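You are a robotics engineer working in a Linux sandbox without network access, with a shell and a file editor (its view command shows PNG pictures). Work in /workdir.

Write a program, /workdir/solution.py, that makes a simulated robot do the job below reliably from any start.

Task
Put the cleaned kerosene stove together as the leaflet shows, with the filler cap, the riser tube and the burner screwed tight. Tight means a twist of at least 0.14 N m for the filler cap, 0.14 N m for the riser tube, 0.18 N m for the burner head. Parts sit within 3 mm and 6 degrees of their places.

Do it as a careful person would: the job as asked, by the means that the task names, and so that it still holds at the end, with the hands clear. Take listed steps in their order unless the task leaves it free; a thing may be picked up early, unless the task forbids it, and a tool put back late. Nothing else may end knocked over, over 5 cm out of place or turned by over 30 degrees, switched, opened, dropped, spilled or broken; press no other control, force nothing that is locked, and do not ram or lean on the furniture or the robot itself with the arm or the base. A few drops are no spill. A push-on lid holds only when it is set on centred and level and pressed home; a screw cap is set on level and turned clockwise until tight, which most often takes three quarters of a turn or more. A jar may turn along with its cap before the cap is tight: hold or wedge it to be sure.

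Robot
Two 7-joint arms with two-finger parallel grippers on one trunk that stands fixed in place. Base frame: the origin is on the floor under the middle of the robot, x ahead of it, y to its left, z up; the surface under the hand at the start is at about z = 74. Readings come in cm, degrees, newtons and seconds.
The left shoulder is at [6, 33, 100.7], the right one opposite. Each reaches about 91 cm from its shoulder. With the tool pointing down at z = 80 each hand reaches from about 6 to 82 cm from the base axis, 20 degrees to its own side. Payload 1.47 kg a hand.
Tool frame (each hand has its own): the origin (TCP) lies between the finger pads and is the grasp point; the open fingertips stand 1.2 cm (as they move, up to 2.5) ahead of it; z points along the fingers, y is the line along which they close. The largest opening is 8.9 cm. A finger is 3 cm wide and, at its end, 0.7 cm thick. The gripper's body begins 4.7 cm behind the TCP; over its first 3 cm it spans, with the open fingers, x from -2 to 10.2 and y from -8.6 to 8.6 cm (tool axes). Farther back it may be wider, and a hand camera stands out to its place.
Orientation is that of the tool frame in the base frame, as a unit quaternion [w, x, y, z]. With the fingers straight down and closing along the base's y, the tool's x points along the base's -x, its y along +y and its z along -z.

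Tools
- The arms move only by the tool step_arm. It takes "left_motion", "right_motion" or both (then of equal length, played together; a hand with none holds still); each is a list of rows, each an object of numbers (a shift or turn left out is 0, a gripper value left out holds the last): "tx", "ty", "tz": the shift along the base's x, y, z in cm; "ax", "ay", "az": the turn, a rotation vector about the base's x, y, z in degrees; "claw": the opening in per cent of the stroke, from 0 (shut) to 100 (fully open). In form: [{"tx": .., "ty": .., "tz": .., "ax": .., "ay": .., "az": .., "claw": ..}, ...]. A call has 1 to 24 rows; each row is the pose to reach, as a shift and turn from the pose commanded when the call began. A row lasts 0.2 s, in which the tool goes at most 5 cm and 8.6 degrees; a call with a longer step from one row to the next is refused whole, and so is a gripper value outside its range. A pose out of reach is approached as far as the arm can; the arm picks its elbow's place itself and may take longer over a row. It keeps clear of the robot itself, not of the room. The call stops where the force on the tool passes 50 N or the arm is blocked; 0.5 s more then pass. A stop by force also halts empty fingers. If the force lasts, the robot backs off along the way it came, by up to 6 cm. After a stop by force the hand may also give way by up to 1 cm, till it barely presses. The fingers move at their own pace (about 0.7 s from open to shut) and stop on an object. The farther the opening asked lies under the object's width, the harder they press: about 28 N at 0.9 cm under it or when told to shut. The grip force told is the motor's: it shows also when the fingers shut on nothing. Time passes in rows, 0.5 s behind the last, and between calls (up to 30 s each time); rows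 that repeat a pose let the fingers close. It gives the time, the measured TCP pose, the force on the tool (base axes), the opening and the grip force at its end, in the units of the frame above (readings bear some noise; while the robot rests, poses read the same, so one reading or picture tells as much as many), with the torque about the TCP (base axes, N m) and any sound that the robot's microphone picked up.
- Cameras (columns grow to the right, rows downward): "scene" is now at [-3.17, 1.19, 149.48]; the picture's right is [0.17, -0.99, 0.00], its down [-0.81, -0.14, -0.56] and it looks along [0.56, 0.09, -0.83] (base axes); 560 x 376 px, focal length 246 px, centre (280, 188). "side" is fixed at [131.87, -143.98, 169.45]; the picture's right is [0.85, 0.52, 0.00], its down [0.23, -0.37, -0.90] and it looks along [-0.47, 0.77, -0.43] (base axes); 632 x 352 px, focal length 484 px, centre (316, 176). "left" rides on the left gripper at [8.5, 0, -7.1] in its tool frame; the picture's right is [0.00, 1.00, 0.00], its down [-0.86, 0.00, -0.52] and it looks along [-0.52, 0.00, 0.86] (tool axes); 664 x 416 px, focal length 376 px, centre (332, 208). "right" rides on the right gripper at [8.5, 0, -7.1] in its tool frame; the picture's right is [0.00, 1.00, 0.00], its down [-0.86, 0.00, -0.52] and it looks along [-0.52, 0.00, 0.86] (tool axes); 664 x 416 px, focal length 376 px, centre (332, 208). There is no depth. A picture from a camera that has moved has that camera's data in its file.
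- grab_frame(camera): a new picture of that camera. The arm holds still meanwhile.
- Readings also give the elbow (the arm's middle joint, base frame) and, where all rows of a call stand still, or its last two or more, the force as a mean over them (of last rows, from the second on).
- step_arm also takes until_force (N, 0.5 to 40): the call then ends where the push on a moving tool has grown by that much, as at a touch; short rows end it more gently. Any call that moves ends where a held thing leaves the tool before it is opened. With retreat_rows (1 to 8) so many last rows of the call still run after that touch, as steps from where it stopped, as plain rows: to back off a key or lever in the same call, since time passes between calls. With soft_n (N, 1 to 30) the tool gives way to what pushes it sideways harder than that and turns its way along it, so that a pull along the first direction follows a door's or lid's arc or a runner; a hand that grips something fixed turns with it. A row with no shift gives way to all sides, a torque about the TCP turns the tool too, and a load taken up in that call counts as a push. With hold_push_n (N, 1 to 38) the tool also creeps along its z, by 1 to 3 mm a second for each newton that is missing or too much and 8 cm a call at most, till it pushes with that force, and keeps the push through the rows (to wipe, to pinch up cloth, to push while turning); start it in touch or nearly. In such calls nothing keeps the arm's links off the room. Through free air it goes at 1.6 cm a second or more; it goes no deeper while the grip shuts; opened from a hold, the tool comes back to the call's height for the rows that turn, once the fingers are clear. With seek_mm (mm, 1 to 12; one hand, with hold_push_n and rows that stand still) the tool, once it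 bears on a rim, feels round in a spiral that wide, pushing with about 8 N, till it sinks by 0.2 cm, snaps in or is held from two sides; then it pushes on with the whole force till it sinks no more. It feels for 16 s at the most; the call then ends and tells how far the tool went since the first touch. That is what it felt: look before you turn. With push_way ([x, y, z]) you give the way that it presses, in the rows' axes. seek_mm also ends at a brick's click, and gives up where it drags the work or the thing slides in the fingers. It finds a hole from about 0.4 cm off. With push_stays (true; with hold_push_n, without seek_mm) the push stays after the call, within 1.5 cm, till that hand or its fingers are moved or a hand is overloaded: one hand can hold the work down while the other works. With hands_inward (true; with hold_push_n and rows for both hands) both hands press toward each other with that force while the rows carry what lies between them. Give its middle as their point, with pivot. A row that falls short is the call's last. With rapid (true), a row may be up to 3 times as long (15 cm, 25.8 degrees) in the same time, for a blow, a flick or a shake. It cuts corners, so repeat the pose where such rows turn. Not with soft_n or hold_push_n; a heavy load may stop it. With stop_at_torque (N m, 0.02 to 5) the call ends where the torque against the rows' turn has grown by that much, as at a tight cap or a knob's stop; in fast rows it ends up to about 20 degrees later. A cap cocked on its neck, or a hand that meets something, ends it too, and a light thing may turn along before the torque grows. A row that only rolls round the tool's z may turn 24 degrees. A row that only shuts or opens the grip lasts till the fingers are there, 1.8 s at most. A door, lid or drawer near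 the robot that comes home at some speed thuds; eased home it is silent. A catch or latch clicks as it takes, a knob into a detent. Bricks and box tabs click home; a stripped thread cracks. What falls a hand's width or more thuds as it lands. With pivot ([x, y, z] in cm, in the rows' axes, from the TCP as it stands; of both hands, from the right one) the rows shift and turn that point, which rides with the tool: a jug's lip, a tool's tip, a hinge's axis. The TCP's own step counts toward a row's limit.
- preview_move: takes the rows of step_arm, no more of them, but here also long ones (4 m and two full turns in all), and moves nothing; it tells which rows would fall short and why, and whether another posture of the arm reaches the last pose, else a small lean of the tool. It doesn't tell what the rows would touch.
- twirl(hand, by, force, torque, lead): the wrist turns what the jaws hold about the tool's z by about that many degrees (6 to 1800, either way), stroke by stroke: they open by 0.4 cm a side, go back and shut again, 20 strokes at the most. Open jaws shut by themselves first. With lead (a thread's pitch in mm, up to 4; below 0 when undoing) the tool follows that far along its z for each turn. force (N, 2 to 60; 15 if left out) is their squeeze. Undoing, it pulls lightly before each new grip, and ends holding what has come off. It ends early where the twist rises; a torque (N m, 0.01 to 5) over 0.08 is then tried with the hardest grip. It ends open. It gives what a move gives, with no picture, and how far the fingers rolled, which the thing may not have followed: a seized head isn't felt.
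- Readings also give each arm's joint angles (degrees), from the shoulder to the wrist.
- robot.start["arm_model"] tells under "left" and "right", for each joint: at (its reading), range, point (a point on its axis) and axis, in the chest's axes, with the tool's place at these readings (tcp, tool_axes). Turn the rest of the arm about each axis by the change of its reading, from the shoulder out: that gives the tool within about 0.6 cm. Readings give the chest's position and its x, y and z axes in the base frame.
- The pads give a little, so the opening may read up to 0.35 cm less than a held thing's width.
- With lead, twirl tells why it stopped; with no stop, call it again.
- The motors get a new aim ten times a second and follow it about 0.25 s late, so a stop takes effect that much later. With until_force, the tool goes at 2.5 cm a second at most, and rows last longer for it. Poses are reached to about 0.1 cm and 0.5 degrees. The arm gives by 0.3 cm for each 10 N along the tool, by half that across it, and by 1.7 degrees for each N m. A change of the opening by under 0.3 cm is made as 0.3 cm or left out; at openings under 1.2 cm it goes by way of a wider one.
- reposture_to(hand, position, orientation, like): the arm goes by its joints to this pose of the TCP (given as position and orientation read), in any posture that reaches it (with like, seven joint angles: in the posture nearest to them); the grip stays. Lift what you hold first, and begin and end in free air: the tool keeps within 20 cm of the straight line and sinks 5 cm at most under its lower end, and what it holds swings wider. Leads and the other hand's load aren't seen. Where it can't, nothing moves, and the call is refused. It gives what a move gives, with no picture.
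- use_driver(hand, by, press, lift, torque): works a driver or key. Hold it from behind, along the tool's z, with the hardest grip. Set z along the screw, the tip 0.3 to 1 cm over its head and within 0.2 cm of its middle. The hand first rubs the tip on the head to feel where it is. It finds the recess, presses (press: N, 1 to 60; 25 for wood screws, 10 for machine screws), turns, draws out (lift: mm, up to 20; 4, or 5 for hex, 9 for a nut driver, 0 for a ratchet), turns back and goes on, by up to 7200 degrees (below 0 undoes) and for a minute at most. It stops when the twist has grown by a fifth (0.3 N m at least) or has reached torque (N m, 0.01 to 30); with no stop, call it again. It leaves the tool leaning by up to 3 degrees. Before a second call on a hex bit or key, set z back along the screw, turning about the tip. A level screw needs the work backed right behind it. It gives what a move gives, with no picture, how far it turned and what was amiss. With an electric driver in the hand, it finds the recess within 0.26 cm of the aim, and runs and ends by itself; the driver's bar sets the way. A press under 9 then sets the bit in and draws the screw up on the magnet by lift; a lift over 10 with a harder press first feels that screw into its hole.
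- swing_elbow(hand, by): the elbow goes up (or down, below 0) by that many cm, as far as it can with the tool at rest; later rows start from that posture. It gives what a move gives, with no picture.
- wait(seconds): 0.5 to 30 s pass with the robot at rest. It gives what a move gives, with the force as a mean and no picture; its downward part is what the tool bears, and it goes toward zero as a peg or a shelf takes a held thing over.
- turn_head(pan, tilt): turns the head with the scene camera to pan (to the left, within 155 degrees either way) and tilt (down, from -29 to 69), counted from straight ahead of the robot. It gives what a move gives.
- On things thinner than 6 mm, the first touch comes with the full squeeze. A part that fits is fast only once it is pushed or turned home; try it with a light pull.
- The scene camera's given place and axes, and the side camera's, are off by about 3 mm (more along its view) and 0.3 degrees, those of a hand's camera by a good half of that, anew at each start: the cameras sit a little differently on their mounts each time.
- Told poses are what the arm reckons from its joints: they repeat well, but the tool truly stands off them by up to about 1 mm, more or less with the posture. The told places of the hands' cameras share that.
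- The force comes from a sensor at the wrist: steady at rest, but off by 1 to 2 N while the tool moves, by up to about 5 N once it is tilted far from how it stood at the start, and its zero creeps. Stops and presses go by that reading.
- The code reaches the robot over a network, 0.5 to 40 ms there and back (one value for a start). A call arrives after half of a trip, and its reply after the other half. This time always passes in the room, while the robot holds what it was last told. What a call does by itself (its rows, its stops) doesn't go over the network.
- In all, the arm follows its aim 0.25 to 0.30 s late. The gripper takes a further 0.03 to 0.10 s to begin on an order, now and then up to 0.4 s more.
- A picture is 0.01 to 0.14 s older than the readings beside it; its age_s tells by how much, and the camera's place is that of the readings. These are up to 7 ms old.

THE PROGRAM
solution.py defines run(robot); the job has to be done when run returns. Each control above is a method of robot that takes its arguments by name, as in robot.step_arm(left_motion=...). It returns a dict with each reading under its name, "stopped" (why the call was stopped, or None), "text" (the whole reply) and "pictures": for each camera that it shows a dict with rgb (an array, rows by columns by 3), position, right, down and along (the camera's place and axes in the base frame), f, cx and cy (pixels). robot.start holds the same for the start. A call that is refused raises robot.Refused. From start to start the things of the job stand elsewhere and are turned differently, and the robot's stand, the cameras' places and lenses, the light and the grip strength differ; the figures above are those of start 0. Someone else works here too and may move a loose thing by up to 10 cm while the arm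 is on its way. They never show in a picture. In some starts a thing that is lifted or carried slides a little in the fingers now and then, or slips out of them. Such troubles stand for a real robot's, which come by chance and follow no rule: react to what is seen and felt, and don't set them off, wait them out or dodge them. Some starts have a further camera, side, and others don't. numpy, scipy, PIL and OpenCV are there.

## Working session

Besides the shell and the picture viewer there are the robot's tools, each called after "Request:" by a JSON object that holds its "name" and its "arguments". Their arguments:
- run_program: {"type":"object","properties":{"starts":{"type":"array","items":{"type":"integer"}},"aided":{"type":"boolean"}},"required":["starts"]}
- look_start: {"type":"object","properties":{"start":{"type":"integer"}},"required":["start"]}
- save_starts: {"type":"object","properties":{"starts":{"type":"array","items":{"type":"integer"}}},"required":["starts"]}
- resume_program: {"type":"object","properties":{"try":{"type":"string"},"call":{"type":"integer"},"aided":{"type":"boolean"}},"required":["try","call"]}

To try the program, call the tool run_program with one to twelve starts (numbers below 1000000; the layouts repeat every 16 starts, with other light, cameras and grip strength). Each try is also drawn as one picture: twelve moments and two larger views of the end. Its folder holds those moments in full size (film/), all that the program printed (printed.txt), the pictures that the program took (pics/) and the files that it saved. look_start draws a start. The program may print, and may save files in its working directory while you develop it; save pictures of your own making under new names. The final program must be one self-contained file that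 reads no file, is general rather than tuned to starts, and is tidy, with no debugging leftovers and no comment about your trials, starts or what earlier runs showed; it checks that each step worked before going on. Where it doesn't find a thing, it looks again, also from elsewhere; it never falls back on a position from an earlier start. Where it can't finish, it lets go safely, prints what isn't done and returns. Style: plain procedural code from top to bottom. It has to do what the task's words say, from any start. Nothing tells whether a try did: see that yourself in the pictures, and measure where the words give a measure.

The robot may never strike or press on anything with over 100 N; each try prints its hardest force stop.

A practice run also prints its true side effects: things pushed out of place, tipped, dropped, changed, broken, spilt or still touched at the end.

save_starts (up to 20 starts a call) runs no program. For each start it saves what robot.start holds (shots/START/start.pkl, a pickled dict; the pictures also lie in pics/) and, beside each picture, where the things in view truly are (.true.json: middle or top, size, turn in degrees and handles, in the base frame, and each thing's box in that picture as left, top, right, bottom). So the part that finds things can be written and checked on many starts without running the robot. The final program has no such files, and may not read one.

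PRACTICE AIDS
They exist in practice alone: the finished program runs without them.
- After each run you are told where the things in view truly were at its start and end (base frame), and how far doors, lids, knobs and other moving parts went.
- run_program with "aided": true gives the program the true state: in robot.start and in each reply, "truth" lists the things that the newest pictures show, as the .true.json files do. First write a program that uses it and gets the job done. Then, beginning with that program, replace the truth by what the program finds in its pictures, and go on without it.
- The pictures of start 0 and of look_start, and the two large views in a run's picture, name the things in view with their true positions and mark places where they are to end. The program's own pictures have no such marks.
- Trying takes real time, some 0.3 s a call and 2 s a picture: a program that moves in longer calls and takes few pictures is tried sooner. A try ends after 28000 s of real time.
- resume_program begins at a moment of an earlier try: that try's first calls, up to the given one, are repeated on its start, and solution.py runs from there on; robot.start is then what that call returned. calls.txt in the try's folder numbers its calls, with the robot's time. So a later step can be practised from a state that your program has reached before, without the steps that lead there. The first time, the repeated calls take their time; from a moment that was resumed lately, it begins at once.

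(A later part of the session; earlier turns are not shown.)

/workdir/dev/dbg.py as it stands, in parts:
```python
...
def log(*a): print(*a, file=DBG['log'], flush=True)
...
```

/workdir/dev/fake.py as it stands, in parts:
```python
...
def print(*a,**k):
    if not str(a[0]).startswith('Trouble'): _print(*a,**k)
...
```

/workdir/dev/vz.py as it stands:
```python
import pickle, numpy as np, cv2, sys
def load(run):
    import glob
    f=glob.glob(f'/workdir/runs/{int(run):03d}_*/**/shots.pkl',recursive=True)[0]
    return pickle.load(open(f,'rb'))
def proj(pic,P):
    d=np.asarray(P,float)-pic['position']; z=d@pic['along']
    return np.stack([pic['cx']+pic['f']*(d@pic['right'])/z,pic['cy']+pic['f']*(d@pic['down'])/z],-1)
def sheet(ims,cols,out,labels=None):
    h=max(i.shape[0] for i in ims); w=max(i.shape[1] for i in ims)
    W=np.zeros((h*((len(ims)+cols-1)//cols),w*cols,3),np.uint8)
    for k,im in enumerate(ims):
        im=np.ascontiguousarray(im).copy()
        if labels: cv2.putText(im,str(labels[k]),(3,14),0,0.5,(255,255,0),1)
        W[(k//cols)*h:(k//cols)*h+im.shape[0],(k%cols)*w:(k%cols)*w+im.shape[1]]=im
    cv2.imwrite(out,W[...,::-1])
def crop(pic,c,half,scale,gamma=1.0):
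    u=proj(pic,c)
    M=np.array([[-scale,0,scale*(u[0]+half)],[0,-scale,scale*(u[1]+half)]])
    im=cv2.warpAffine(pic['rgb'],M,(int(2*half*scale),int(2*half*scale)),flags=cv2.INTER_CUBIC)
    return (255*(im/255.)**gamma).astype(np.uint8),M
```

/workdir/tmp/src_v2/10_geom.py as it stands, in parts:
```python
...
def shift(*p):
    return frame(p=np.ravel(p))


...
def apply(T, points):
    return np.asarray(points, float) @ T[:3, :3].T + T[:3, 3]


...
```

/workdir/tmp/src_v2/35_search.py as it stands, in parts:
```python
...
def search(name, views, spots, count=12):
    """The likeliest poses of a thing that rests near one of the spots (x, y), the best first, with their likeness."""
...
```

```bash
cd /workdir && cat src/70_mount.py src/80_run.py
```

```text
# ------------------------------------------------------------------ mounting

ORDER = ('filler cap', 'pump plunger', 'riser tube', 'spirit cup', 'burner head', 'flame ring', 'flame cap', *LEGS, 'pan ring')
RISER = CENTRE_NECK @ shift(0, 0, 0.05)
BURNER = RISER @ shift(0, 0, 3.68)
# For each part: its place in the tank's frame, how far above that it first meets what takes it,
# and how far above that it comes to rest when it is only set on.
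SEATS = {'filler cap': (FILLER_NECK, 1.0, 0.52), 'pump plunger': (PUMP_MOUTH @ shift(0, 0, -3.96), 3.96, 0),
         'riser tube': (RISER, 0.95, 0.48), 'spirit cup': (RISER @ shift(0, 0, 3.4), 1.29, 0),
         'burner head': (BURNER, 1.01, 0.42), 'flame ring': (BURNER @ shift(0, 0, 3.48), 1.4, 0),
         'flame cap': (BURNER @ shift(0, 0, 4.2), 0.7, 0), 'pan ring': (shift(0, 0, 19.22), 1.41, 0),
         **{name: (place @ shift(0, 0, -3.5), 3.5, 0) for name, place in zip(LEGS, SOCKETS)}}
TWISTS = {'filler cap': 0.14, 'riser tube': 0.14, 'burner head': 0.18}
PITCH = 0.15


def seat(name):
    return POSES['tank'] @ SEATS[name][0]


def rest_on_seat(name):
    return seat(name) @ shift(0, 0, SEATS[name][2])


def lookout(hand, name, P, rolls):
    """A tool pose that holds the load above P, turned by one of the rolls, with the seat in view; None if there is none."""
    entry, rest = SEATS[name][1:]
    hover = entry - rest + np.clip(0.8 + 1.6 * np.abs(SHAPES[kind(name)]['V'][:, 1]).max(), slack(name) + 1, 5.5)
    tree = cKDTree(obstacles(hand))
    for ahead, back in ((0, 0), (0, 3), (4, 6), (-4, 6), (8, 9), (-8, 9)):
        for roll in rolls:
            T = carry_to(hand, P @ turn(Z, roll) @ shift(0, 0, hover)) @ shift(ahead, 0, -back)
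            x, y, depth = apply(np.linalg.inv(T @ STATE[hand]['mount']) @ seat(name), [0, 0, entry])
            if abs(x) < 0.7 * depth and abs(y) < 0.42 * depth and room_at(hand, T, gap(hand), tree) > 0.9:
                q = posture(hand, T)
                if q is not None and arm_clearance(hand, q, tree) > 1:
                    return T
    return None


def aim(hand, name):
    """Hovers over the seat and looks at it and the load from two sides. Returns the pose at which the load will rest."""
    for _ in range(3):
        engage(hand)
        ways, views = ways_to_put(hand, rest_on_seat(name)), []
        for rolls in ((70, -70, 45, -45, 25, -25), (0,)) if ways else ():
            T = lookout(hand, name, ways[0], rolls)
            if T is not None:
                go(hand, T)
                views.append(look(hand))
                if in_hand(hand, views[-1]) < 0.22:
                    raise Trouble('the %s is not seen in the fingers' % name)
        if not views:
            raise Trouble('the %s cannot be brought to its place as it is held' % name)
        place = np.linalg.inv(POSES['tank']) @ ways[0]
        if find_stove(views):
            return POSES['tank'] @ place
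        seek_stove()
    raise Trouble('the place of the %s was not found' % name)


def put(hand, name):
    """Sets the load onto its seat and lets go."""
    goal = aim(hand, name)
    insert(hand, goal, SEATS[name][1] - SEATS[name][2])
    POSES[name] = goal
    STATE['mounted'].append(name)


def inspect(name, views):
    """Checks by sight that a part sits straight and centred on its seat. Returns how high above it."""
    place = np.linalg.inv(POSES['tank']) @ POSES[name]
    STATE['mounted'].remove(name)
    if not find_stove([{**view, 'hiders': view['hiders'] + [(SHAPES[kind(name)], POSES[name])]} for view in views]):
        STATE['mounted'].append(name)
        seek_stove()
        raise Trouble('the stove has been moved')
    expected = POSES[name] = POSES['tank'] @ place
    POSES[name], support = refit(name, views)
    off = np.linalg.inv(seat(name)) @ POSES[name]
    askew = angle(off[:3, 2], Z) if name in PROFILES else distance(off, np.eye(4))[1]
    log('CHECK', name, round(support, 2), off[:3, 3], round(askew, 1))
    if support < 0.25 or np.linalg.norm(off[:2, 3]) > 0.32 or off[2, 3] > SEATS[name][2] + 0.3 or askew > 5.5:
        raise Trouble('the %s does not sit in its place' % name)
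    STATE['mounted'].append(name)
    if name in PROFILES:
        POSES[name] = expected
    return off[2, 3]


def holds(hand, tree):
    """The ways to hold the tank by a leg's socket or by the empty pump tube, as (ease, tool pose, width)."""
    ways = []
    for roll in (0, 180):
        for lean in (5, 15, 25, 35, 50, 65):
            tip = shift(0.6 - 1.544 * np.cos(np.radians(lean)), 0, -1.7) @ turn(Y, -lean) @ turn(X, 180) @ turn(Z, roll)
            ways += [(place @ tip @ shift(0, 0, -fingertip(1.2)), 1.2) for place in SOCKETS]
    if 'pump plunger' not in STATE['mounted']:
        ways += [(PUMP_MOUTH @ grasp('tank', (2.14, -0.9, 0.7, ()), lean, roll), 2.14)
                 for lean in (-40, 0, 40) for roll in range(0, 360, 45)]
    ways = [(ease(hand, POSES['tank'] @ T, (width + 1.8, width + 0.5), tree), POSES['tank'] @ T, width) for T, width in ways]
    return [way for way in ways if way[0] is not None]


def plan_turning(name):
    """Chooses the hand that turns a part, its first grasp, how far it can turn, and how the other hand holds the tank."""
    grip, tree, plans = GRIPS[name][0], cKDTree(things(name)), []
    turned = [grasp(name, grip, 0, -roll) for roll in range(0, 360, 15)]
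    for hand in HANDS:
        merits = [ease(hand, seat(name) @ G, (grip[0] + 0.9, grip[0]), tree) for G in turned]
        usable = [(k, seat(name) @ G, posture(hand, seat(name) @ G)) for k, G in enumerate(turned) if merits[k] is not None]
        for merit, hold, width in holds(other(hand), tree):
            arm, scores = cKDTree(arm_points(other(hand), posture(other(hand), hold), width + 1.8)), np.full(len(turned), -9.0)
            for k, T, q in usable:
                room = min(arm_clearance(hand, q, arm), *(clearance(shift(0, 0, up) @ T, grip[0] + 2, arm.data) for up in (0, 6, 14)))
                scores[k] = merits[k] + 0.1 * min(room, 3) if room > 1.2 else -9
            for steps in (12, 10, 8, 6, 4):
                least = np.min([np.roll(scores, -k) for k in range(steps + 1)], 0)
                plans.append((merit + least.max() + steps / 20, hand, turned[np.argmax(least)], 15 * steps, hold, width))
    best = max(plans, key=lambda plan: plan[0], default=[-9])
    if best[0] < -5:
        raise Trouble('the tank cannot be held while the %s is turned' % name)
    log('turning', round(best[0], 2), best[1], round(heading((seat(name) @ best[2])[:3, 0])), best[3], best[4][:3, 3], best[4][:3, 2], best[5])
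    return best[1:]


def hold_tank(hand, T, width):
    """Shuts the hand on the tank at T, after a look at the tank from close by."""
    engage(hand)
    own = np.linalg.inv(POSES['tank']) @ T
    go(hand, T @ shift(0, 0, -5), width + 4)
    if not find_stove([look(hand)]):
        raise Trouble('the tank is no longer where it was seen')
    T = POSES['tank'] @ own
    move(hand, T @ shift(0, 0, -3), opening=width + 1.8)
    STATE[hand]['holds tank'] = True
    move(hand, T, 1.0, until_force=4)
    set_gap(hand, width - 0.9)
    if abs(gap(hand) - width) > 0.4:
        raise Trouble('the fingers missed the tank')


def release_tank(hand):
    set_gap(hand, gap(hand) + 1.8)
    move(hand, tool(hand) @ shift(0, 0, -5))
    STATE[hand]['holds tank'] = False


def twist(hand):
    return reading(hand, 'wrist_torque')[2]


def roll(hand, degrees, pace, **options):
    """Rolls the tool about its own z at pace degrees a row; clockwise from above. Returns why it was stopped, or None."""
    shares = np.linspace(0, 1, int(abs(degrees) / pace) + 2)[1:]
    return play(hand, [row(spin=tool(hand)[:3, 2] * degrees * share) for share in shares], **options)['stopped']


def stroke(hand, span, pace, wanted):
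    """Turns what the jaws hold clockwise by span, or till it resists with the wanted twist.

    Returns how far it went and the twist that it met.
    """
    start, zero, felt = tool(hand), twist(hand), [0.0]
    resisted = roll(hand, span, pace, stop_at_torque=0.1)
    while resisted and distance(start, tool(hand))[1] < span + 5 and np.mean(felt[-2:]) < wanted and felt[-1] < 1.15 * wanted:
        play(hand, [row(spin=(0, 0, -2))] * 2)
        felt.append(twist(hand) - zero)
        resisted = len(felt) < 20 and max(felt[-3:]) > 0.05
    log('   twist', np.array(felt[1:]))
    return distance(start, tool(hand))[1], max(np.mean(felt[-2:]), felt[-1] / 1.15)


def tighten(name):
    """Screws a part that sits on its stud tight, stroke by stroke, while the other hand holds the tank."""
    hand, G, span, *hold = plan_turning(name)
    width, wanted, views, met = GRIPS[name][0][0], 1.4 * TWISTS[name], [], [0]
    hold_tank(other(hand), *hold)
    for aside in (-min(span, 90), 0):
        go(hand, seat(name) @ shift(0, 0, 6) @ turn(Z, aside) @ G, width + 2)
        views.append(look(hand))
    inspect(name, views)
    height = (np.linalg.inv(seat(name)) @ POSES[name])[2, 3]
    move(hand, seat(name) @ shift(0, 0, height + 2) @ G, opening=width + 0.9)
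    while height > -0.5 and len(met) < 30 and met[-1] < wanted and sum(felt > 1.1 * TWISTS[name] for felt in met) < 3:
        move(hand, seat(name) @ shift(0, 0, max(height, 0)) @ G)
        set_gap(hand, width - 1)
        if abs(gap(hand) - width) > 0.4:
            break
        free = height - PITCH * span / 360 > SEATS[name][2] - 0.36
        turned, felt = stroke(hand, span if free else min(span, 135), 20 if free else 6, wanted)
        height, met = height - PITCH * turned / 360, met + [felt]
        POSES[name] = seat(name) @ shift(0, 0, max(height, 0))
        set_gap(hand, width + 0.9)
        if felt < wanted:
            roll(hand, -turned, 22)
    set_gap(hand, width + 0.9)
    move(hand, shift(0, 0, 6) @ tool(hand))
    engage(other(hand))
    release_tank(other(hand))
    log('tightened', name, np.array(met), 'height', round(height, 2))
    if max(met) < 1.1 * TWISTS[name]:
        raise Trouble('the %s is not tight' % name)
    POSES[name] = seat(name)


def pick_up(name):
    """Finds a part and takes it so that it can be put in its place, if need be after setting it down anew."""
    for _ in range(3):
        sight(name)
        plan, place = route(name, rest_on_seat(name))
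        log('plan', plan['hand'], round(plan['merit'], 2), plan['width'], round(plan['opening'], 1), 'tilt', round(angle((plan['pose'] @ plan['grasp'])[:3, 2], -Z)), 'lean', grasps(name)[plan['number']][0], place is not None)
        take(name, plan)
        if place is None:
            return plan['hand']
        lay_down(plan['hand'], [place] + places_to_lay(name))
    raise Trouble('the %s could not be turned the right way up' % name)


def mount(name):
    """Takes a part, from wherever it is, to its place on the stove, fixes it there and checks it."""
    if name not in STATE['mounted']:
        put(next((hand for hand in HANDS if STATE[hand]['load'] == name), None) or pick_up(name), name)
        checkpoint('put ' + name)
    if name in TWISTS:
        tighten(name)
    if inspect(name, look_at(name)) > 0.3:
        raise Trouble('the %s is not home' % name)
    checkpoint('done ' + name)
# ------------------------------------------------------------------- the job


def free_hands():
    """Lays down what the hands hold and lets go of the tank."""
    for hand in HANDS:
        if STATE[hand]['holds tank']:
            park(other(hand))
            release_tank(hand)
        if STATE[hand]['load']:
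            lay_down(hand, places_to_lay(STATE[hand]['load']))


def persist(step, *arguments, tries=7):
    """Does a step, again and again if there is trouble. Returns the last trouble, or None once it has worked."""
    for attempt in range(tries):
        try:
            if attempt % 3 == 0 or any(STATE[hand]['holds tank'] for hand in HANDS):
                free_hands()
            step(*arguments)
            return None
        except (Trouble, STATE['robot'].Refused) as trouble:
            print('Trouble: %s.' % trouble)
            log('TROUBLE', trouble)
            last = trouble
    return last


def clear_hands():
    for hand in HANDS:
        park(hand)


def run(robot):
    STATE.update(robot=robot, now=robot.start, clutter=NOTHING, surveys=0, mounted=[], taken=set(), tried=Counter(), engaged='right')
    for hand in HANDS:
        STATE[hand] = {'bias': np.eye(4), 'mount': TOLD_MOUNT[hand], 'sent': told_pose(hand), 'load': None, 'holds tank': False}
    for hand in HANDS:
        move(hand, shift(0, 0, max(0, 108 - tool(hand)[2, 3])) @ tool(hand))
    left = list(ORDER)
    trouble = persist(survey, tries=2)
    checkpoint('surveyed')
    while left and not trouble:
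        trouble = persist(mount, left[0])
        if not trouble:
            left.pop(0)
    persist(clear_hands, tries=3)
    print('Not done: %s.' % ', '.join(left) if left else 'The stove is put together.')
```

```bash
cd /workdir && grep -l "left the tool\|slipped" runs/*/log.txt; grep -n -B4 -A3 "left the tool" runs/*/log.txt | cut -c1-230 | head -80; cat dev/L dev/ed.py
```

```text
runs/017_start11/log.txt
runs/017_start11/log.txt-160-121 step l  p[61.64 41.09 80.74] f[ 0.  -0.2  0.3] m[ 0.02 -0.01 -0.03] g4.39/0 
runs/017_start11/log.txt-161-122 step l {'until_force': 4} p[60.96 41.14 77.39] f[-0.2 -0.3  0.1] m[ 0.03 -0.04 -0.02] g4.39/0 
runs/017_start11/log.txt-162-123 step l  p[60.96 41.14 77.41] f[ 0.  -0.2  0.6] m[ 0.03 -0.04 -0.01] g2.37/24 
runs/017_start11/log.txt-163-took pump plunger True 2.37 2.38 [ 0.07 -0.02 -0.08]
runs/017_start11/log.txt:164:124 step l  p[60.91 41.13 83.42] f[-0.1 -0.3  0.6] m[ 0.04 -0.04 -0.02] g1.40/0 stopped in row 5 (left hand): the held thing left the tool; the commanded pose is now the 
runs/017_start11/log.txt-165-TROUBLE the pump plunger slipped out of the fingers
runs/017_start11/log.txt-166-125 step l  p[61.55 41.1  86.33] f[-0.3 -0.1  0.2] m[ 0.01 -0.06 -0.02] g1.40/0 
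runs/017_start11/log.txt-167-126 repo l  p[63.97 43.01 89.14] f[-0.3  0.   0.2] m[ 0.   -0.04 -0.01] g1.40/0 
--
runs/017_start11/log.txt-341-  seen tank 0.0 [34.9  11.26 79.33] tilt 0.0 -178.2
runs/017_start11/log.txt-342-254 step r  p[21.59 11.04 96.14] f[-2.5  0.2 -0.9] m[-0.04 -0.26  0.02] g2.16/26 
runs/017_start11/log.txt-343-255 repo r  p[ 41.49  11.58 102.38] f[ 0.1 -0.4 -0.1] m[0.05 0.02 0.01] g2.16/27 
runs/017_start11/log.txt-344-256 look right
runs/017_start11/log.txt:345:257 repo r  p[ 35.59  17.19 102.25] f[-0.1 -0.5 -0.1] m[ 0.07 -0.01 -0.01] g1.40/0 stopped (right hand): the held thing left the tool; the commanded pose is now the measured
runs/017_start11/log.txt:346:     TEXT ['heard: thud', 'stopped (right hand): the held thing left the tool; the commanded pose is now the measured one']
runs/017_start11/log.txt-347-TROUBLE the pump plunger slipped out of the fingers
runs/017_start11/log.txt-348-258 repo r  p[36.06 20.78 94.28] f[ 0.1 -0.3 -0.5] m[0.04 0.01 0.01] g1.40/0 
runs/017_start11/log.txt-349-259 step r  p[36.15 20.81 94.24] f[-0.1 -0.6 -0.1] m[ 0.09 -0.01  0.  ] g8.88/0 
#!/bin/bash
# condensed log: L RUN [pattern-from]
f=$(ls -d /workdir/runs/$1*| head -1)/log.txt
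awk -v from="$2" 'BEGIN{on=(from=="")} !on && $0~from{on=1} /^[0-9]+ (step|repo|look)/{n=$1; if(on && $0~/stopped|fell|short/ && $0!~/changed by as much|torque grew/) print substr($0,1,200); next} on && !/twist \[\]/{print n, substr($0,1,170)}' $f
def sub(f,a,b,n=1):
    f=f if '/' in f else 'src/'+f
    s=open(f).read(); assert s.count(a)>=1,(f,a)
    if n==1: assert s.count(a)==1,(f,a,s.count(a))
    open(f,'w').write(s.replace(a,b))
def between(f,a,b,new):
    f=f if '/' in f else 'src/'+f
    s=open(f).read(); i=s.index(a); j=s.index(b,i) if b else len(s)
    open(f,'w').write(s[:i]+new+s[j:])
```

```bash
cd /workdir && for r in runs/022*; do echo $r; grep "in hand\|CHECK\|TROUBLE\|lowered\|seek" $r/log.txt | cut -c1-100 | tr '\n' ';' | sed 's/  */ /g'; echo; done
```

```text
runs/022_start10
in hand 0.64 [-0.01 0. 0.11] [ 0.06 0.19 -0.02];in hand 0.77 [-0.03 -0. 0.16] [-0.02 -0.04 0.01]; lowered -0.34;CHECK first leg 0.72 [ 0.04 0.03 -0.05] 0.2;in hand 0.62 [ 0.01 -0. -0.04] [ 0.06 -0.02 0.19];in hand 0.63 [-0.02 0.01 0.04] [ 0.04 -0.07 -0.29]; lowered -0.1;CHECK second leg 0.66 [ 0.04 0.02 -0.08] 1.1;in hand 0.62 [ 0.03 -0. 0. ] [-0.05 0.21 0.07];in hand 0.66 [0. 0. 0.] [-0. 0.01 -0.18]; lowered -0.05;CHECK third leg 0.75 [ 0. -0. -0.09] 1.1;in hand 0.57 [-0.04 -0.07 -0.02] [ 0. -0.2 0.34];in hand 0.55 [-0.01 -0. -0. ] [ 0.02 -0.04 -0. ]; lowered -0.05;CHECK pan ring 0.67 [-0.05 0.04 0.01] 0.4;
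runs/022_start11
in hand 0.69 [ 0.02 -0.01 -0.05] [-0.14 0.13 0.08];in hand 0.69 [-0. 0. 0.01] [ 0.02 0.01 -0.08]; lowered -0.13;CHECK first leg 0.81 [ 0.06 -0.05 -0.04] 1.0;in hand 0.65 [ 0.03 0. -0.01] [-0.08 0.13 0.11];in hand 0.72 [-0.01 -0.01 0.02] [-0.1 0.05 0.17]; lowered -0.14;CHECK second leg 0.7 [ 0.05 -0. -0.08] 1.4;in hand 0.67 [ 0.01 -0.01 -0.02] [-0.19 0.14 0.16];in hand 0.68 [-0.02 0.01 0.03] [-0. 0.01 -0.3 ]; lowered -0.1;CHECK third leg 0.76 [ 0.04 -0.09 -0.19] 1.0;in hand 0.51 [-0.03 -0.09 -0. ] [-0.05 -0.13 0.28];in hand 0.52 [ 0.01 -0. 0. ] [-0.03 0.04 0.03]; lowered -0.12;CHECK pan ring 0.61 [-0.12 -0.11 -0.04] 0.5;
runs/022_start12
in hand 0.64 [-0.03 -0. 0.01] [-0.04 -0.01 -0.02];in hand 0.74 [-0.04 -0. 0.12] [-0.05 -0.09 0. ]; lowered -0.16;CHECK first leg 0.54 [ 0.06 -0.02 0.01] 0.8;in hand 0.65 [-0. -0.01 -0.03] [-0.1 0.1 -0.07];in hand 0.6 [-0. 0.01 -0. ] [ 0.07 -0.04 -0.11]; lowered -0.1;CHECK second leg 0.62 [ 0.1 0.01 -0.06] 1.5;in hand 0.63 [-0.02 0. -0.02] [ 0.14 0.11 -0.37];in hand 0.53 [ 0.04 0. -0.03] [0.01 0.03 0.28]; lowered -0.12;CHECK third leg 0.62 [ 0.02 -0.01 -0.04] 0.3;in hand 0.56 [-0.09 0.06 0.24] [-1.07 -0.2 -0.83];in hand 0.55 [ 0. 0. -0.01] [-0.04 0.06 0.05]; lowered -0.11;CHECK pan ring 0.5 [-0.07 0.21 0.04] 0.3;
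runs/022_start2
in hand 0.64 [ 0.06 -0. -0.05] [-0.15 0.2 0.1 ];in hand 0.71 [-0.03 0.01 0.05] [ 0.09 0.04 -0.08]; lowered -0.08;CHECK first leg 0.71 [ 0.03 -0.03 -0.06] 1.1;in hand 0.68 [ 0.03 -0. -0.05] [-0.09 -0.02 -0.13];in hand 0.74 [-0.01 0.01 0.01] [ 0.03 0.01 -0.31]; lowered -0.14;CHECK second leg 0.69 [ 0.05 -0.05 -0.06] 0.7;in hand 0.69 [-0.01 -0.01 0.01] [-0.14 -0.04 -0.13];in hand 0.69 [ 0.03 -0. -0.04] [-0. -0.09 0.05]; lowered -0.16;CHECK third leg 0.7 [ 0.05 -0.06 -0.08] 1.1;in hand 0.51 [-0.02 -0.06 0.02] [-0.05 -0.24 0.18];in hand 0.52 [ 0.01 -0.01 -0.01] [-0.03 0.1 -0. ]; lowered 0.05;CHECK pan ring 0.42 [-0.12 0.06 0.14] 1.0;
runs/022_start7
in hand 0.69 [ 0.02 0. -0.02] [-0.09 -0.22 -0.22];in hand 0.62 [-0.22 -0. 0.17] [-0.05 0.54 0.26]; lowered 0.15;CHECK first leg 0.58 [ 0.02 0. -0.04] 1.1;in hand 0.74 [-0.03 0. 0. ] [-0.21 -0.12 -0.73];in hand 0.73 [ 0.02 -0.01 0.37] [-0.04 -0.13 0.24]; lowered -0.05;CHECK second leg 0.64 [-0. -0.05 0.02] 1.0;in hand 0.71 [ 0.03 0. -0. ] [-0.18 0.07 -0.59];in hand 0.69 [ 0.01 -0.01 -0.01] [-0. -0.08 0.78]; lowered -0.07;CHECK third leg 0.57 [ 0.06 -0.01 -0.01] 0.9;in hand 0.5 [-0.12 0.06 0.01] [-0.13 -0.25 -1.1 ];in hand 0.53 [ 0. 0.01 -0. ] [0.04 0.09 0.04]; lowered -0.13;CHECK pan ring 0.44 [0.09 0.15 0.05] 0.3;
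runs/022_start8
in hand 0.7 [ 0.04 -0.01 0.34] [-0.13 -0.19 -0.27];in hand 0.72 [-0.02 -0. 0.01] [-0.02 -0.08 0.04]; lowered -0.01;CHECK first leg 0.77 [ 0.02 -0.01 -0.04] 0.7;in hand 0.66 [0.01 0. 0.38] [-0.11 -0.27 -0.44];in hand 0.62 [-0.02 -0. 0.01] [ 0.01 -0.23 0.73]; lowered -0.49;CHECK second leg 0.68 [ 0.03 -0.05 -0.08] 1.1;in hand 0.66 [-0.02 -0. 0.07] [-0.13 0.09 0.07];in hand 0.66 [ 0.03 -0.01 -0.05] [-0.1 -0.03 -0.02]; lowered 0.0;CHECK third leg 0.69 [ 0.06 -0.02 0.05] 1.5;in hand 0.47 [-0. -0.09 0.03] [-0.08 -0.19 0.04];in hand 0.46 [ 0. -0.01 -0. ] [-0.05 0.1 -0.07]; lowered -0.1;CHECK pan ring 0.62 [ 0.06 -0.26 0.09] 0.1;
```

```bash
cd /workdir && for s in 8 12 7; do echo == $s; sed -n '/done third leg/,$p' runs/022_start$s/log.txt | cut -c1-170; done
```

```text
== 8
== checkpoint done third leg call 119 t 225.0 18:15:44
120 repo l  p[ 24.1   51.96 111.91] f[0.2 0.  0. ] m[0.   0.04 0.  ] g8.88/0 
121 repo r  p[57.72 -8.48 99.81] f[-0.5  0.3 -0.5] m[-0.03 -0.09  0.01] g8.88/0 
122 step r  p[57.73 -8.46 96.8 ] f[-0.6  0.2  0. ] m[-0.03 -0.1   0.  ] g8.88/0 
123 look right
124 repo r  p[ 47.32 -11.1   96.79] f[-0.4  0.2 -0.5] m[-0.02 -0.07  0.01] g8.88/0 
125 look right
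  seen pan ring 0.67 [ 53.96 -15.02  76.1 ] tilt 0.3 
plan right 0.86 2.7 4.7 tilt 0 lean 0 False
126 repo r  p[ 46.56 -13.5   83.29] f[-0.3  0.3 -0.7] m[-0.04 -0.05  0.01] g8.88/0 
127 step r  p[ 46.58 -13.52  83.37] f[ 0.  -0.1 -0.5] m[0.02 0.   0.01] g5.67/0 
128 look right
  last look 0.55 [-0.03 -0.04 -0.11] 0.3
129 step r  p[ 46.64 -13.46  81.66] f[-0.9  0.4 -0.2] m[-0.07 -0.13  0.01] g4.67/0 
130 step r {'until_force': 4} p[ 46.55 -13.47  78.18] f[-0.5  0.1 -0.4] m[-0.01 -0.08  0.01] g4.67/0 
131 step r  p[ 46.54 -13.47  78.19] f[-0.5  0.2  0.4] m[-0.12 -0.18  0.02] g2.81/28 
took pan ring True 2.81 2.7 [ 0.   -0.05  0.  ]
132 step r  p[ 46.52 -13.49  84.2 ] f[-0.8  0.3 -2.2] m[-0.02 -0.01  0.  ] g2.81/28 
133 step r  p[ 46.5  -13.48  99.26] f[-0.7  0.7 -1.8] m[-0.08  0.    0.01] g2.81/28 
134 repo r  p[ 46.84   7.1  103.11] f[-0.5  0.  -1.7] m[-0.11 -0.07  0.01] g2.81/28 
135 look right
in hand 0.47 [-0.   -0.09  0.03] [-0.08 -0.19  0.04]
136 repo r  p[ 40.02  12.5  103.09] f[-0.6  0.1 -2.3] m[-0.05  0.01  0.01] g2.81/28 
137 look right
in hand 0.46 [ 0.   -0.01 -0.  ] [-0.05  0.1  -0.07]
  seen tank 0.42 [47.43 14.33 79.37] tilt 0.6 168.3
138 step r  p[ 40.18  12.48 103.09] f[-0.4  0.2 -1.9] m[-0.06  0.05  0.01] g2.81/28 
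139 step r {'until_force': 7} p[40.25 12.52 95.84] f[-1.1  0.1  4.6] m[-0.04 -0.16  0.03] g2.81/28 
  lowered -0.1
140 step r  p[40.25 12.52 95.84] f[-0.7  0.  -0.3] m[ 0.   -0.12  0.01] g3.75/0 
141 step r  p[ 40.21  12.42 100.36] f[-0.9  0.5 -0.7] m[-0.07 -0.14  0.  ] g3.75/0 
== checkpoint put pan ring call 141 t 273.9 18:16:50
142 repo r  p[ 23.97 -51.96 111.98] f[-0.5  0.3 -0.2] m[-0.05 -0.08  0.01] g3.75/0 
143 repo l  p[ 47.43   6.99 114.27] f[0.2 0.2 0.3] m[-0.03  0.04  0.  ] g8.88/0 
144 look left
145 repo l  p[ 54.95  14.53 114.22] f[0.4 0.2 0.2] m[-0.04  0.06 -0.01] g8.88/0 
146 look left
  seen tank 0.51 [47.37 14.28 79.44] tilt 0.2 168.5
CHECK pan ring 0.62 [ 0.06 -0.26  0.09] 0.1
== checkpoint done pan ring call 146 t 284.1 18:17:02
147 repo l  p[ 23.99  52.03 111.97] f[ 0.3 -0.1 -0.1] m[0.01 0.05 0.  ] g8.88/0 
== 12
== checkpoint done third leg call 116 t 222.2 18:15:36
117 repo l  p[ 24.06  52.1  112.04] f[-0.2 -0.1  0. ] m[ 0.02 -0.02 -0.01] g8.88/0 
118 repo r  p[62.78 -8.54 96.84] f[-0.3  0.4 -0.7] m[-0.06 -0.05 -0.01] g8.88/0 
119 look right
120 repo r  p[ 52.44 -11.22  96.85] f[-0.2  0.5 -0.5] m[-0.07 -0.02 -0.01] g8.88/0 
121 look right
  seen pan ring 0.73 [ 59.07 -15.15  76.19] tilt 0.3 
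plan right 0.86 2.7 4.7 tilt 0 lean 0 False
122 repo r  p[ 53.09 -19.7   83.35] f[-0.3  0.3  0.1] m[-0.04 -0.03 -0.01] g8.88/0 
123 step r  p[ 53.09 -19.71  83.34] f[-0.2  0.2  0.1] m[-0.04 -0.02 -0.01] g5.68/0 
124 look right
  last look 0.68 [-0.07  0.15 -0.1 ] 0.3
125 step r  p[ 53.02 -19.63  81.77] f[-0.4  0.6 -0.3] m[-0.09 -0.05 -0.02] g4.68/0 
126 step r {'until_force': 4} p[ 53.01 -19.59  78.23] f[-0.2  0.6 -0.2] m[-0.09 -0.02 -0.01] g4.68/0 
127 step r  p[ 53.01 -19.59  78.24] f[-0.9 -0.1  0.9] m[-0.05  0.02  0.  ] g2.83/26 
took pan ring True 2.83 2.7 [-0.    0.    0.04]
128 step r  p[ 53.   -19.58  84.25] f[-0.1  0.4 -2.1] m[-0.14  0.08 -0.01] g2.83/27 
129 step r  p[ 53.02 -19.56  99.27] f[ 0.   0.4 -1.8] m[-0.14  0.09 -0.01] g2.83/27 
130 repo r  p[ 51.49   7.43 102.86] f[ 0.   0.  -1.7] m[-0.07 -0.09 -0.01] g2.83/27 
131 look right
in hand 0.56 [-0.09  0.06  0.24] [-1.07 -0.2  -0.83]
132 repo r  p[ 43.71   3.79 103.07] f[ 0.   0.2 -1.7] m[-0.14  0.02 -0.01] g2.83/27 
133 look right
in hand 0.55 [ 0.    0.   -0.01] [-0.04  0.06  0.05]
  seen tank 0.61 [44.98 11.11 79.53] tilt 0.2 -96.0
134 step r  p[ 43.85   3.81 103.04] f[-0.1  0.1 -1.8] m[-0.13  0.01 -0.01] g2.83/27 
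135 step r {'until_force': 7} p[43.96  3.8  96.1 ] f[-0.5  0.2  4.9] m[ 0.06  0.04 -0.02] g2.83/27 
  lowered -0.11
136 step r  p[43.95  3.79 96.1 ] f[-0.6  0.  -0.2] m[ 0.   -0.09 -0.01] g3.81/0 
137 step r  p[ 43.77   3.58 100.67] f[ 0.   0.5 -0.3] m[-0.08  0.01 -0.01] g3.81/0 
== checkpoint put pan ring call 137 t 271.9 18:16:43
138 repo r  p[ 23.96 -51.9  111.98] f[-0.2  0.6 -0.3] m[-0.09 -0.03 -0.01] g3.81/0 
139 repo l  p[ 45.06   3.63 114.37] f[-0.3  0.3  0.2] m[-0.05 -0.04 -0.02] g8.88/0 
140 look left
141 repo l  p[ 52.62  11.16 114.39] f[-0.4  0.   0.2] m[ 0.   -0.05 -0.01] g8.88/0 
142 look left
  seen tank 0.47 [44.85 11.13 79.37] tilt 0.2 -96.3
CHECK pan ring 0.5 [-0.07  0.21  0.04] 0.3
== checkpoint done pan ring call 142 t 284.0 18:16:55
143 repo l  p[ 23.99  52.04 111.93] f[-0.3  0.1  0.1] m[-0.02 -0.03 -0.01] g8.88/0 
== 7
== checkpoint done third leg call 115 t 223.6 18:15:35
116 repo l  p[ 23.91  52.01 112.04] f[-0.4 -0.1  0.2] m[ 0.03 -0.05  0.  ] g8.89/0 
117 repo r  p[67.75 -8.48 99.71] f[ 0.3  0.2 -0.4] m[-0.03  0.06 -0.02] g8.89/0 
118 step r  p[67.73 -8.51 96.74] f[ 0.2 -0.1 -0.6] m[0.01 0.04 0.  ] g8.89/0 
119 look right
120 repo r  p[ 57.41 -11.29  96.85] f[ 0.   0.  -0.3] m[ 0.    0.01 -0.01] g8.89/0 
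121 look right
  seen pan ring 0.72 [ 64.08 -15.1   76.21] tilt 0.2 
plan right 0.78 2.7 4.7 tilt 0 lean 0 False
122 repo r  p[ 58.12 -19.9   83.4 ] f[ 0.2  0.1 -0.5] m[-0.02  0.03 -0.01] g8.89/0 
123 step r  p[ 58.12 -19.9   83.41] f[ 0.2  0.2 -0.5] m[-0.03  0.04 -0.01] g5.67/0 
124 look right
  last look 0.7 [-0.07  0.1  -0.19] 0.3
125 step r  p[ 58.07 -19.76  81.73] f[ 0.2 -0.1 -0.6] m[-0.01  0.04 -0.02] g4.68/0 
126 step r {'until_force': 4} p[ 58.08 -19.77  78.26] f[ 0.2  0.1 -0.5] m[-0.02  0.05  0.  ] g4.68/0 
127 step r  p[ 58.07 -19.76  78.28] f[ 0.4  0.1 -0.6] m[-0.03 -0.02 -0.03] g2.83/28 
took pan ring True 2.83 2.7 [-0.04  0.03 -0.05]
128 step r  p[ 58.11 -19.79  84.32] f[ 0.2  0.2 -2.1] m[-0.1   0.12 -0.02] g2.83/28 
129 step r  p[ 58.06 -19.85  94.36] f[ 0.2  0.  -2.1] m[-0.07  0.13  0.  ] g2.83/27 
130 repo r  p[ 50.95  11.24 106.05] f[ 0.2  0.2 -2. ] m[-0.05  0.15 -0.02] g2.83/27 
131 step r  p[ 51.    11.17 103.01] f[ 0.1  0.4 -1.9] m[-0.1   0.14 -0.01] g2.83/28 
132 look right
in hand 0.5 [-0.12  0.06  0.01] [-0.13 -0.25 -1.1 ]
133 repo r  p[ 57.28   5.12 103.08] f[ 0.3  0.4 -1.9] m[-0.18  0.09  0.  ] g2.83/28 
134 look right
in hand 0.53 [ 0.    0.01 -0.  ] [0.04 0.09 0.04]
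  seen tank 0.62 [58.47 12.62 79.43] tilt 0.1 -76.5
135 step r  p[ 57.38   5.13 103.  ] f[-0.1  0.2 -2. ] m[-0.15  0.02 -0.01] g2.83/28 
136 step r {'until_force': 7} p[57.41  5.17 95.94] f[0.3 0.1 3.4] m[-0.06  0.22  0.  ] g2.83/28 
  lowered -0.13
137 step r  p[57.41  5.17 95.95] f[ 0.1  0.2 -0.6] m[-0.04  0.04 -0.01] g3.80/0 
138 step r  p[ 57.36   5.15 100.62] f[ 0.1  0.4 -0.5] m[-0.04  0.04 -0.01] g3.80/0 
== checkpoint put pan ring call 138 t 272.4 18:16:44
139 repo r  p[ 24.03 -52.04 111.9 ] f[ 0.3  0.2 -0.5] m[-0.03  0.04 -0.02] g3.80/0 
140 repo l  p[ 51.73   8.68 114.26] f[-0.5  0.1  0. ] m[ 0.   -0.06  0.  ] g8.89/0 
141 look left
142 repo l  p[ 54.55  19.2  114.29] f[-0.1  0.1  0. ] m[-0.02 -0.01  0.  ] g8.89/0 
143 look left
  seen tank 0.44 [58.52 12.66 79.42] tilt 0.1 -76.8
CHECK pan ring 0.44 [0.09 0.15 0.05] 0.3
== checkpoint done pan ring call 143 t 286.1 18:16:58
144 repo l  p[ 23.93  52.13 112.05] f[-0.3  0.1  0.1] m[-0.02 -0.05  0.  ] g8.89/0 
```

```bash
cd /workdir && cat dev/show.py && export OMP_NUM_THREADS=1 && python3 dev/show.py 022_start12 131 133 140 142
```

```text
exec(open('/workdir/dev/data.py').read())
run=glob.glob('/workdir/runs/'+sys.argv[1]+'*')[0]; ims=[];lab=[]
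for a in sys.argv[2:]:
    k,*rest=a.split(':'); v,poses,load=pickle.load(open(f'{run}/v{int(k):03d}.pkl','rb'))
    v['rgb']=cv2.imdecode(v['rgb'],1).astype(np.float32); fing=[(finger_shape(v['gap']),v['tool']),(knuckle_shape(v['gap']),v['tool'])]
    items=[(SHAPES[kind(n)],T) for n,T in poses.items() if inside(v,project(v,apply(T,POINTS[kind(n)]))[0]).any()]
    v['hiders']=fing; v['mutual']=True
    if rest and rest[0]=='raw': items=[]; rest=rest[1:]
    if rest:
        c=np.array(eval(rest[0]),float); ims.append(overlay(v,items,c=c[:2],half=(c[2],c[2]*.75),scale=520/2/c[2],spacing=4))
    else: ims.append(overlay(v,items,c=np.array([332,208.]),half=(277,208),scale=520/2/277,spacing=5))
    lab.append(k)
sheet(ims,3,'/workdir/tmp/a.png',lab)
```

View /workdir/tmp/a.png

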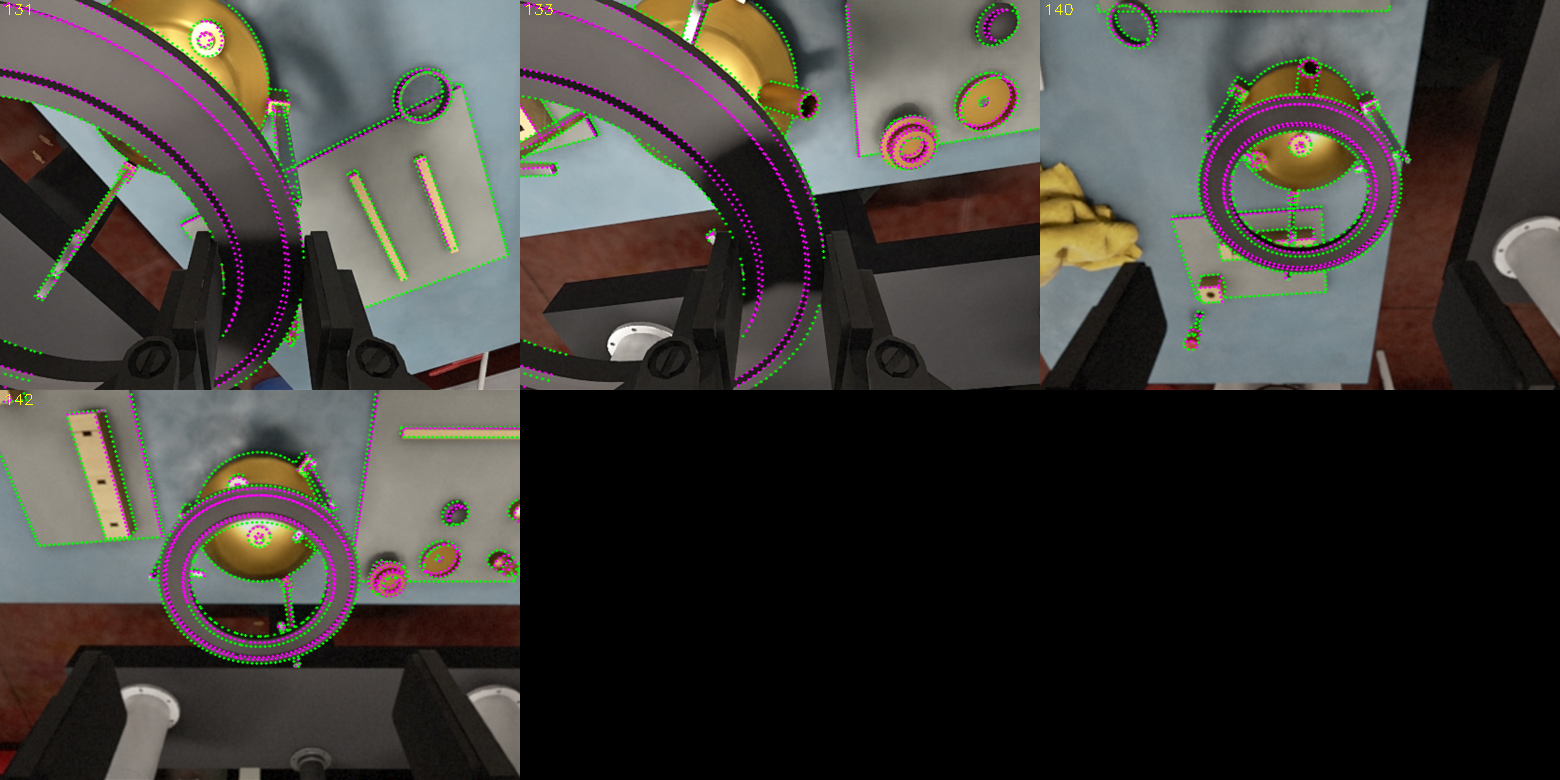

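```bash
cd /workdir && export OMP_NUM_THREADS=1 && cat > tmp/r1.py <<'E'
exec(open('/workdir/dev/data.py').read())
import re
truth={2:(47.4,9.6,47.5,9.6),8:(47.5,14.3,47.4,14.6),7:(58.4,12.7,58.6,12.6),11:(34.9,11.2,35.0,11.3),10:(53.4,9.7,53.4,9.7),12:(44.9,11.2,45.2,11.3)}
for s,t in truth.items():
    run=f'/workdir/runs/022_start{s}'
    L=open(run+'/log.txt').read().split('done third leg')[1].split('\n')
    i=[k for k,l in enumerate(L) if l.startswith('in hand')][-1]
    k=int(L[i-1].split()[0]); P=lambda l:np.array(re.search(r' p\[(.*?)\]',l).group(1).split(),float)
    p0=P(L[i-2]); p1=P([l for l in L[i:] if 'until_force' in l][0])
    v,poses,load=pickle.load(open(f'{run}/v{k:03d}.pkl','rb'))
    T=v['tool']; g=np.linalg.inv(T)@poses['pan ring']
    side=np.sign(g[1,3])
    geo=apply(T,[0,side*7.455,g[2,3]])+p1-p0
    est=poses['pan ring'][:3,3]+p1-p0
    seat_=(poses['tank']@shift(0,0,19.22))[:3,3]
    print(s,'in hand',g[:3,3].round(2),'geo-true',(geo[:2]-t[2:]).round(2),'est-true',(est[:2]-t[2:]).round(2),'seat-tank',(seat_[:2]-t[:2]).round(2),'est-seat',(est-seat_)[:2].round(2),'tool x',T[:2,0].round(2))
E
python3 tmp/r1.py
```

```text
2 in hand [0.01 7.47 2.67] geo-true [-0.02 -0.06] est-true [-0.01 -0.04] seat-tank [ 0.06 -0.09] est-seat [0.03 0.06] tool x [-0.25  0.97]
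8 in hand [-0.02  7.45  2.66] geo-true [-0.02 -0.04] est-true [-0.01 -0.06] seat-tank [-0.19  0.16] est-seat [0.07 0.08] tool x [-0.28  0.96]
7 in hand [-0.18 -7.47  2.75] geo-true [ 0.17 -0.08] est-true [-0.   -0.03] seat-tank [ 0.08 -0.11] est-seat [ 0.11 -0.02] tool x [ 0.98 -0.18]
11 in hand [-0.1   7.45  2.69] geo-true [-0.05  0.09] est-true [-0.    0.01] seat-tank [ 0.06 -0.02] est-seat [0.03 0.13] tool x [-0.49  0.87]
10 in hand [-0.06  7.47  2.67] geo-true [-0.04  0.  ] est-true [-0.02 -0.06] seat-tank [-0.07 -0.07] est-seat [0.05 0.01] tool x [-0.11  0.99]
12 in hand [-0.18 -7.45  3.04] geo-true [ 0.12 -0.18] est-true [-0.06 -0.15] seat-tank [ 0.11 -0.11] est-seat [0.13 0.06] tool x [ 0.98 -0.18]
```

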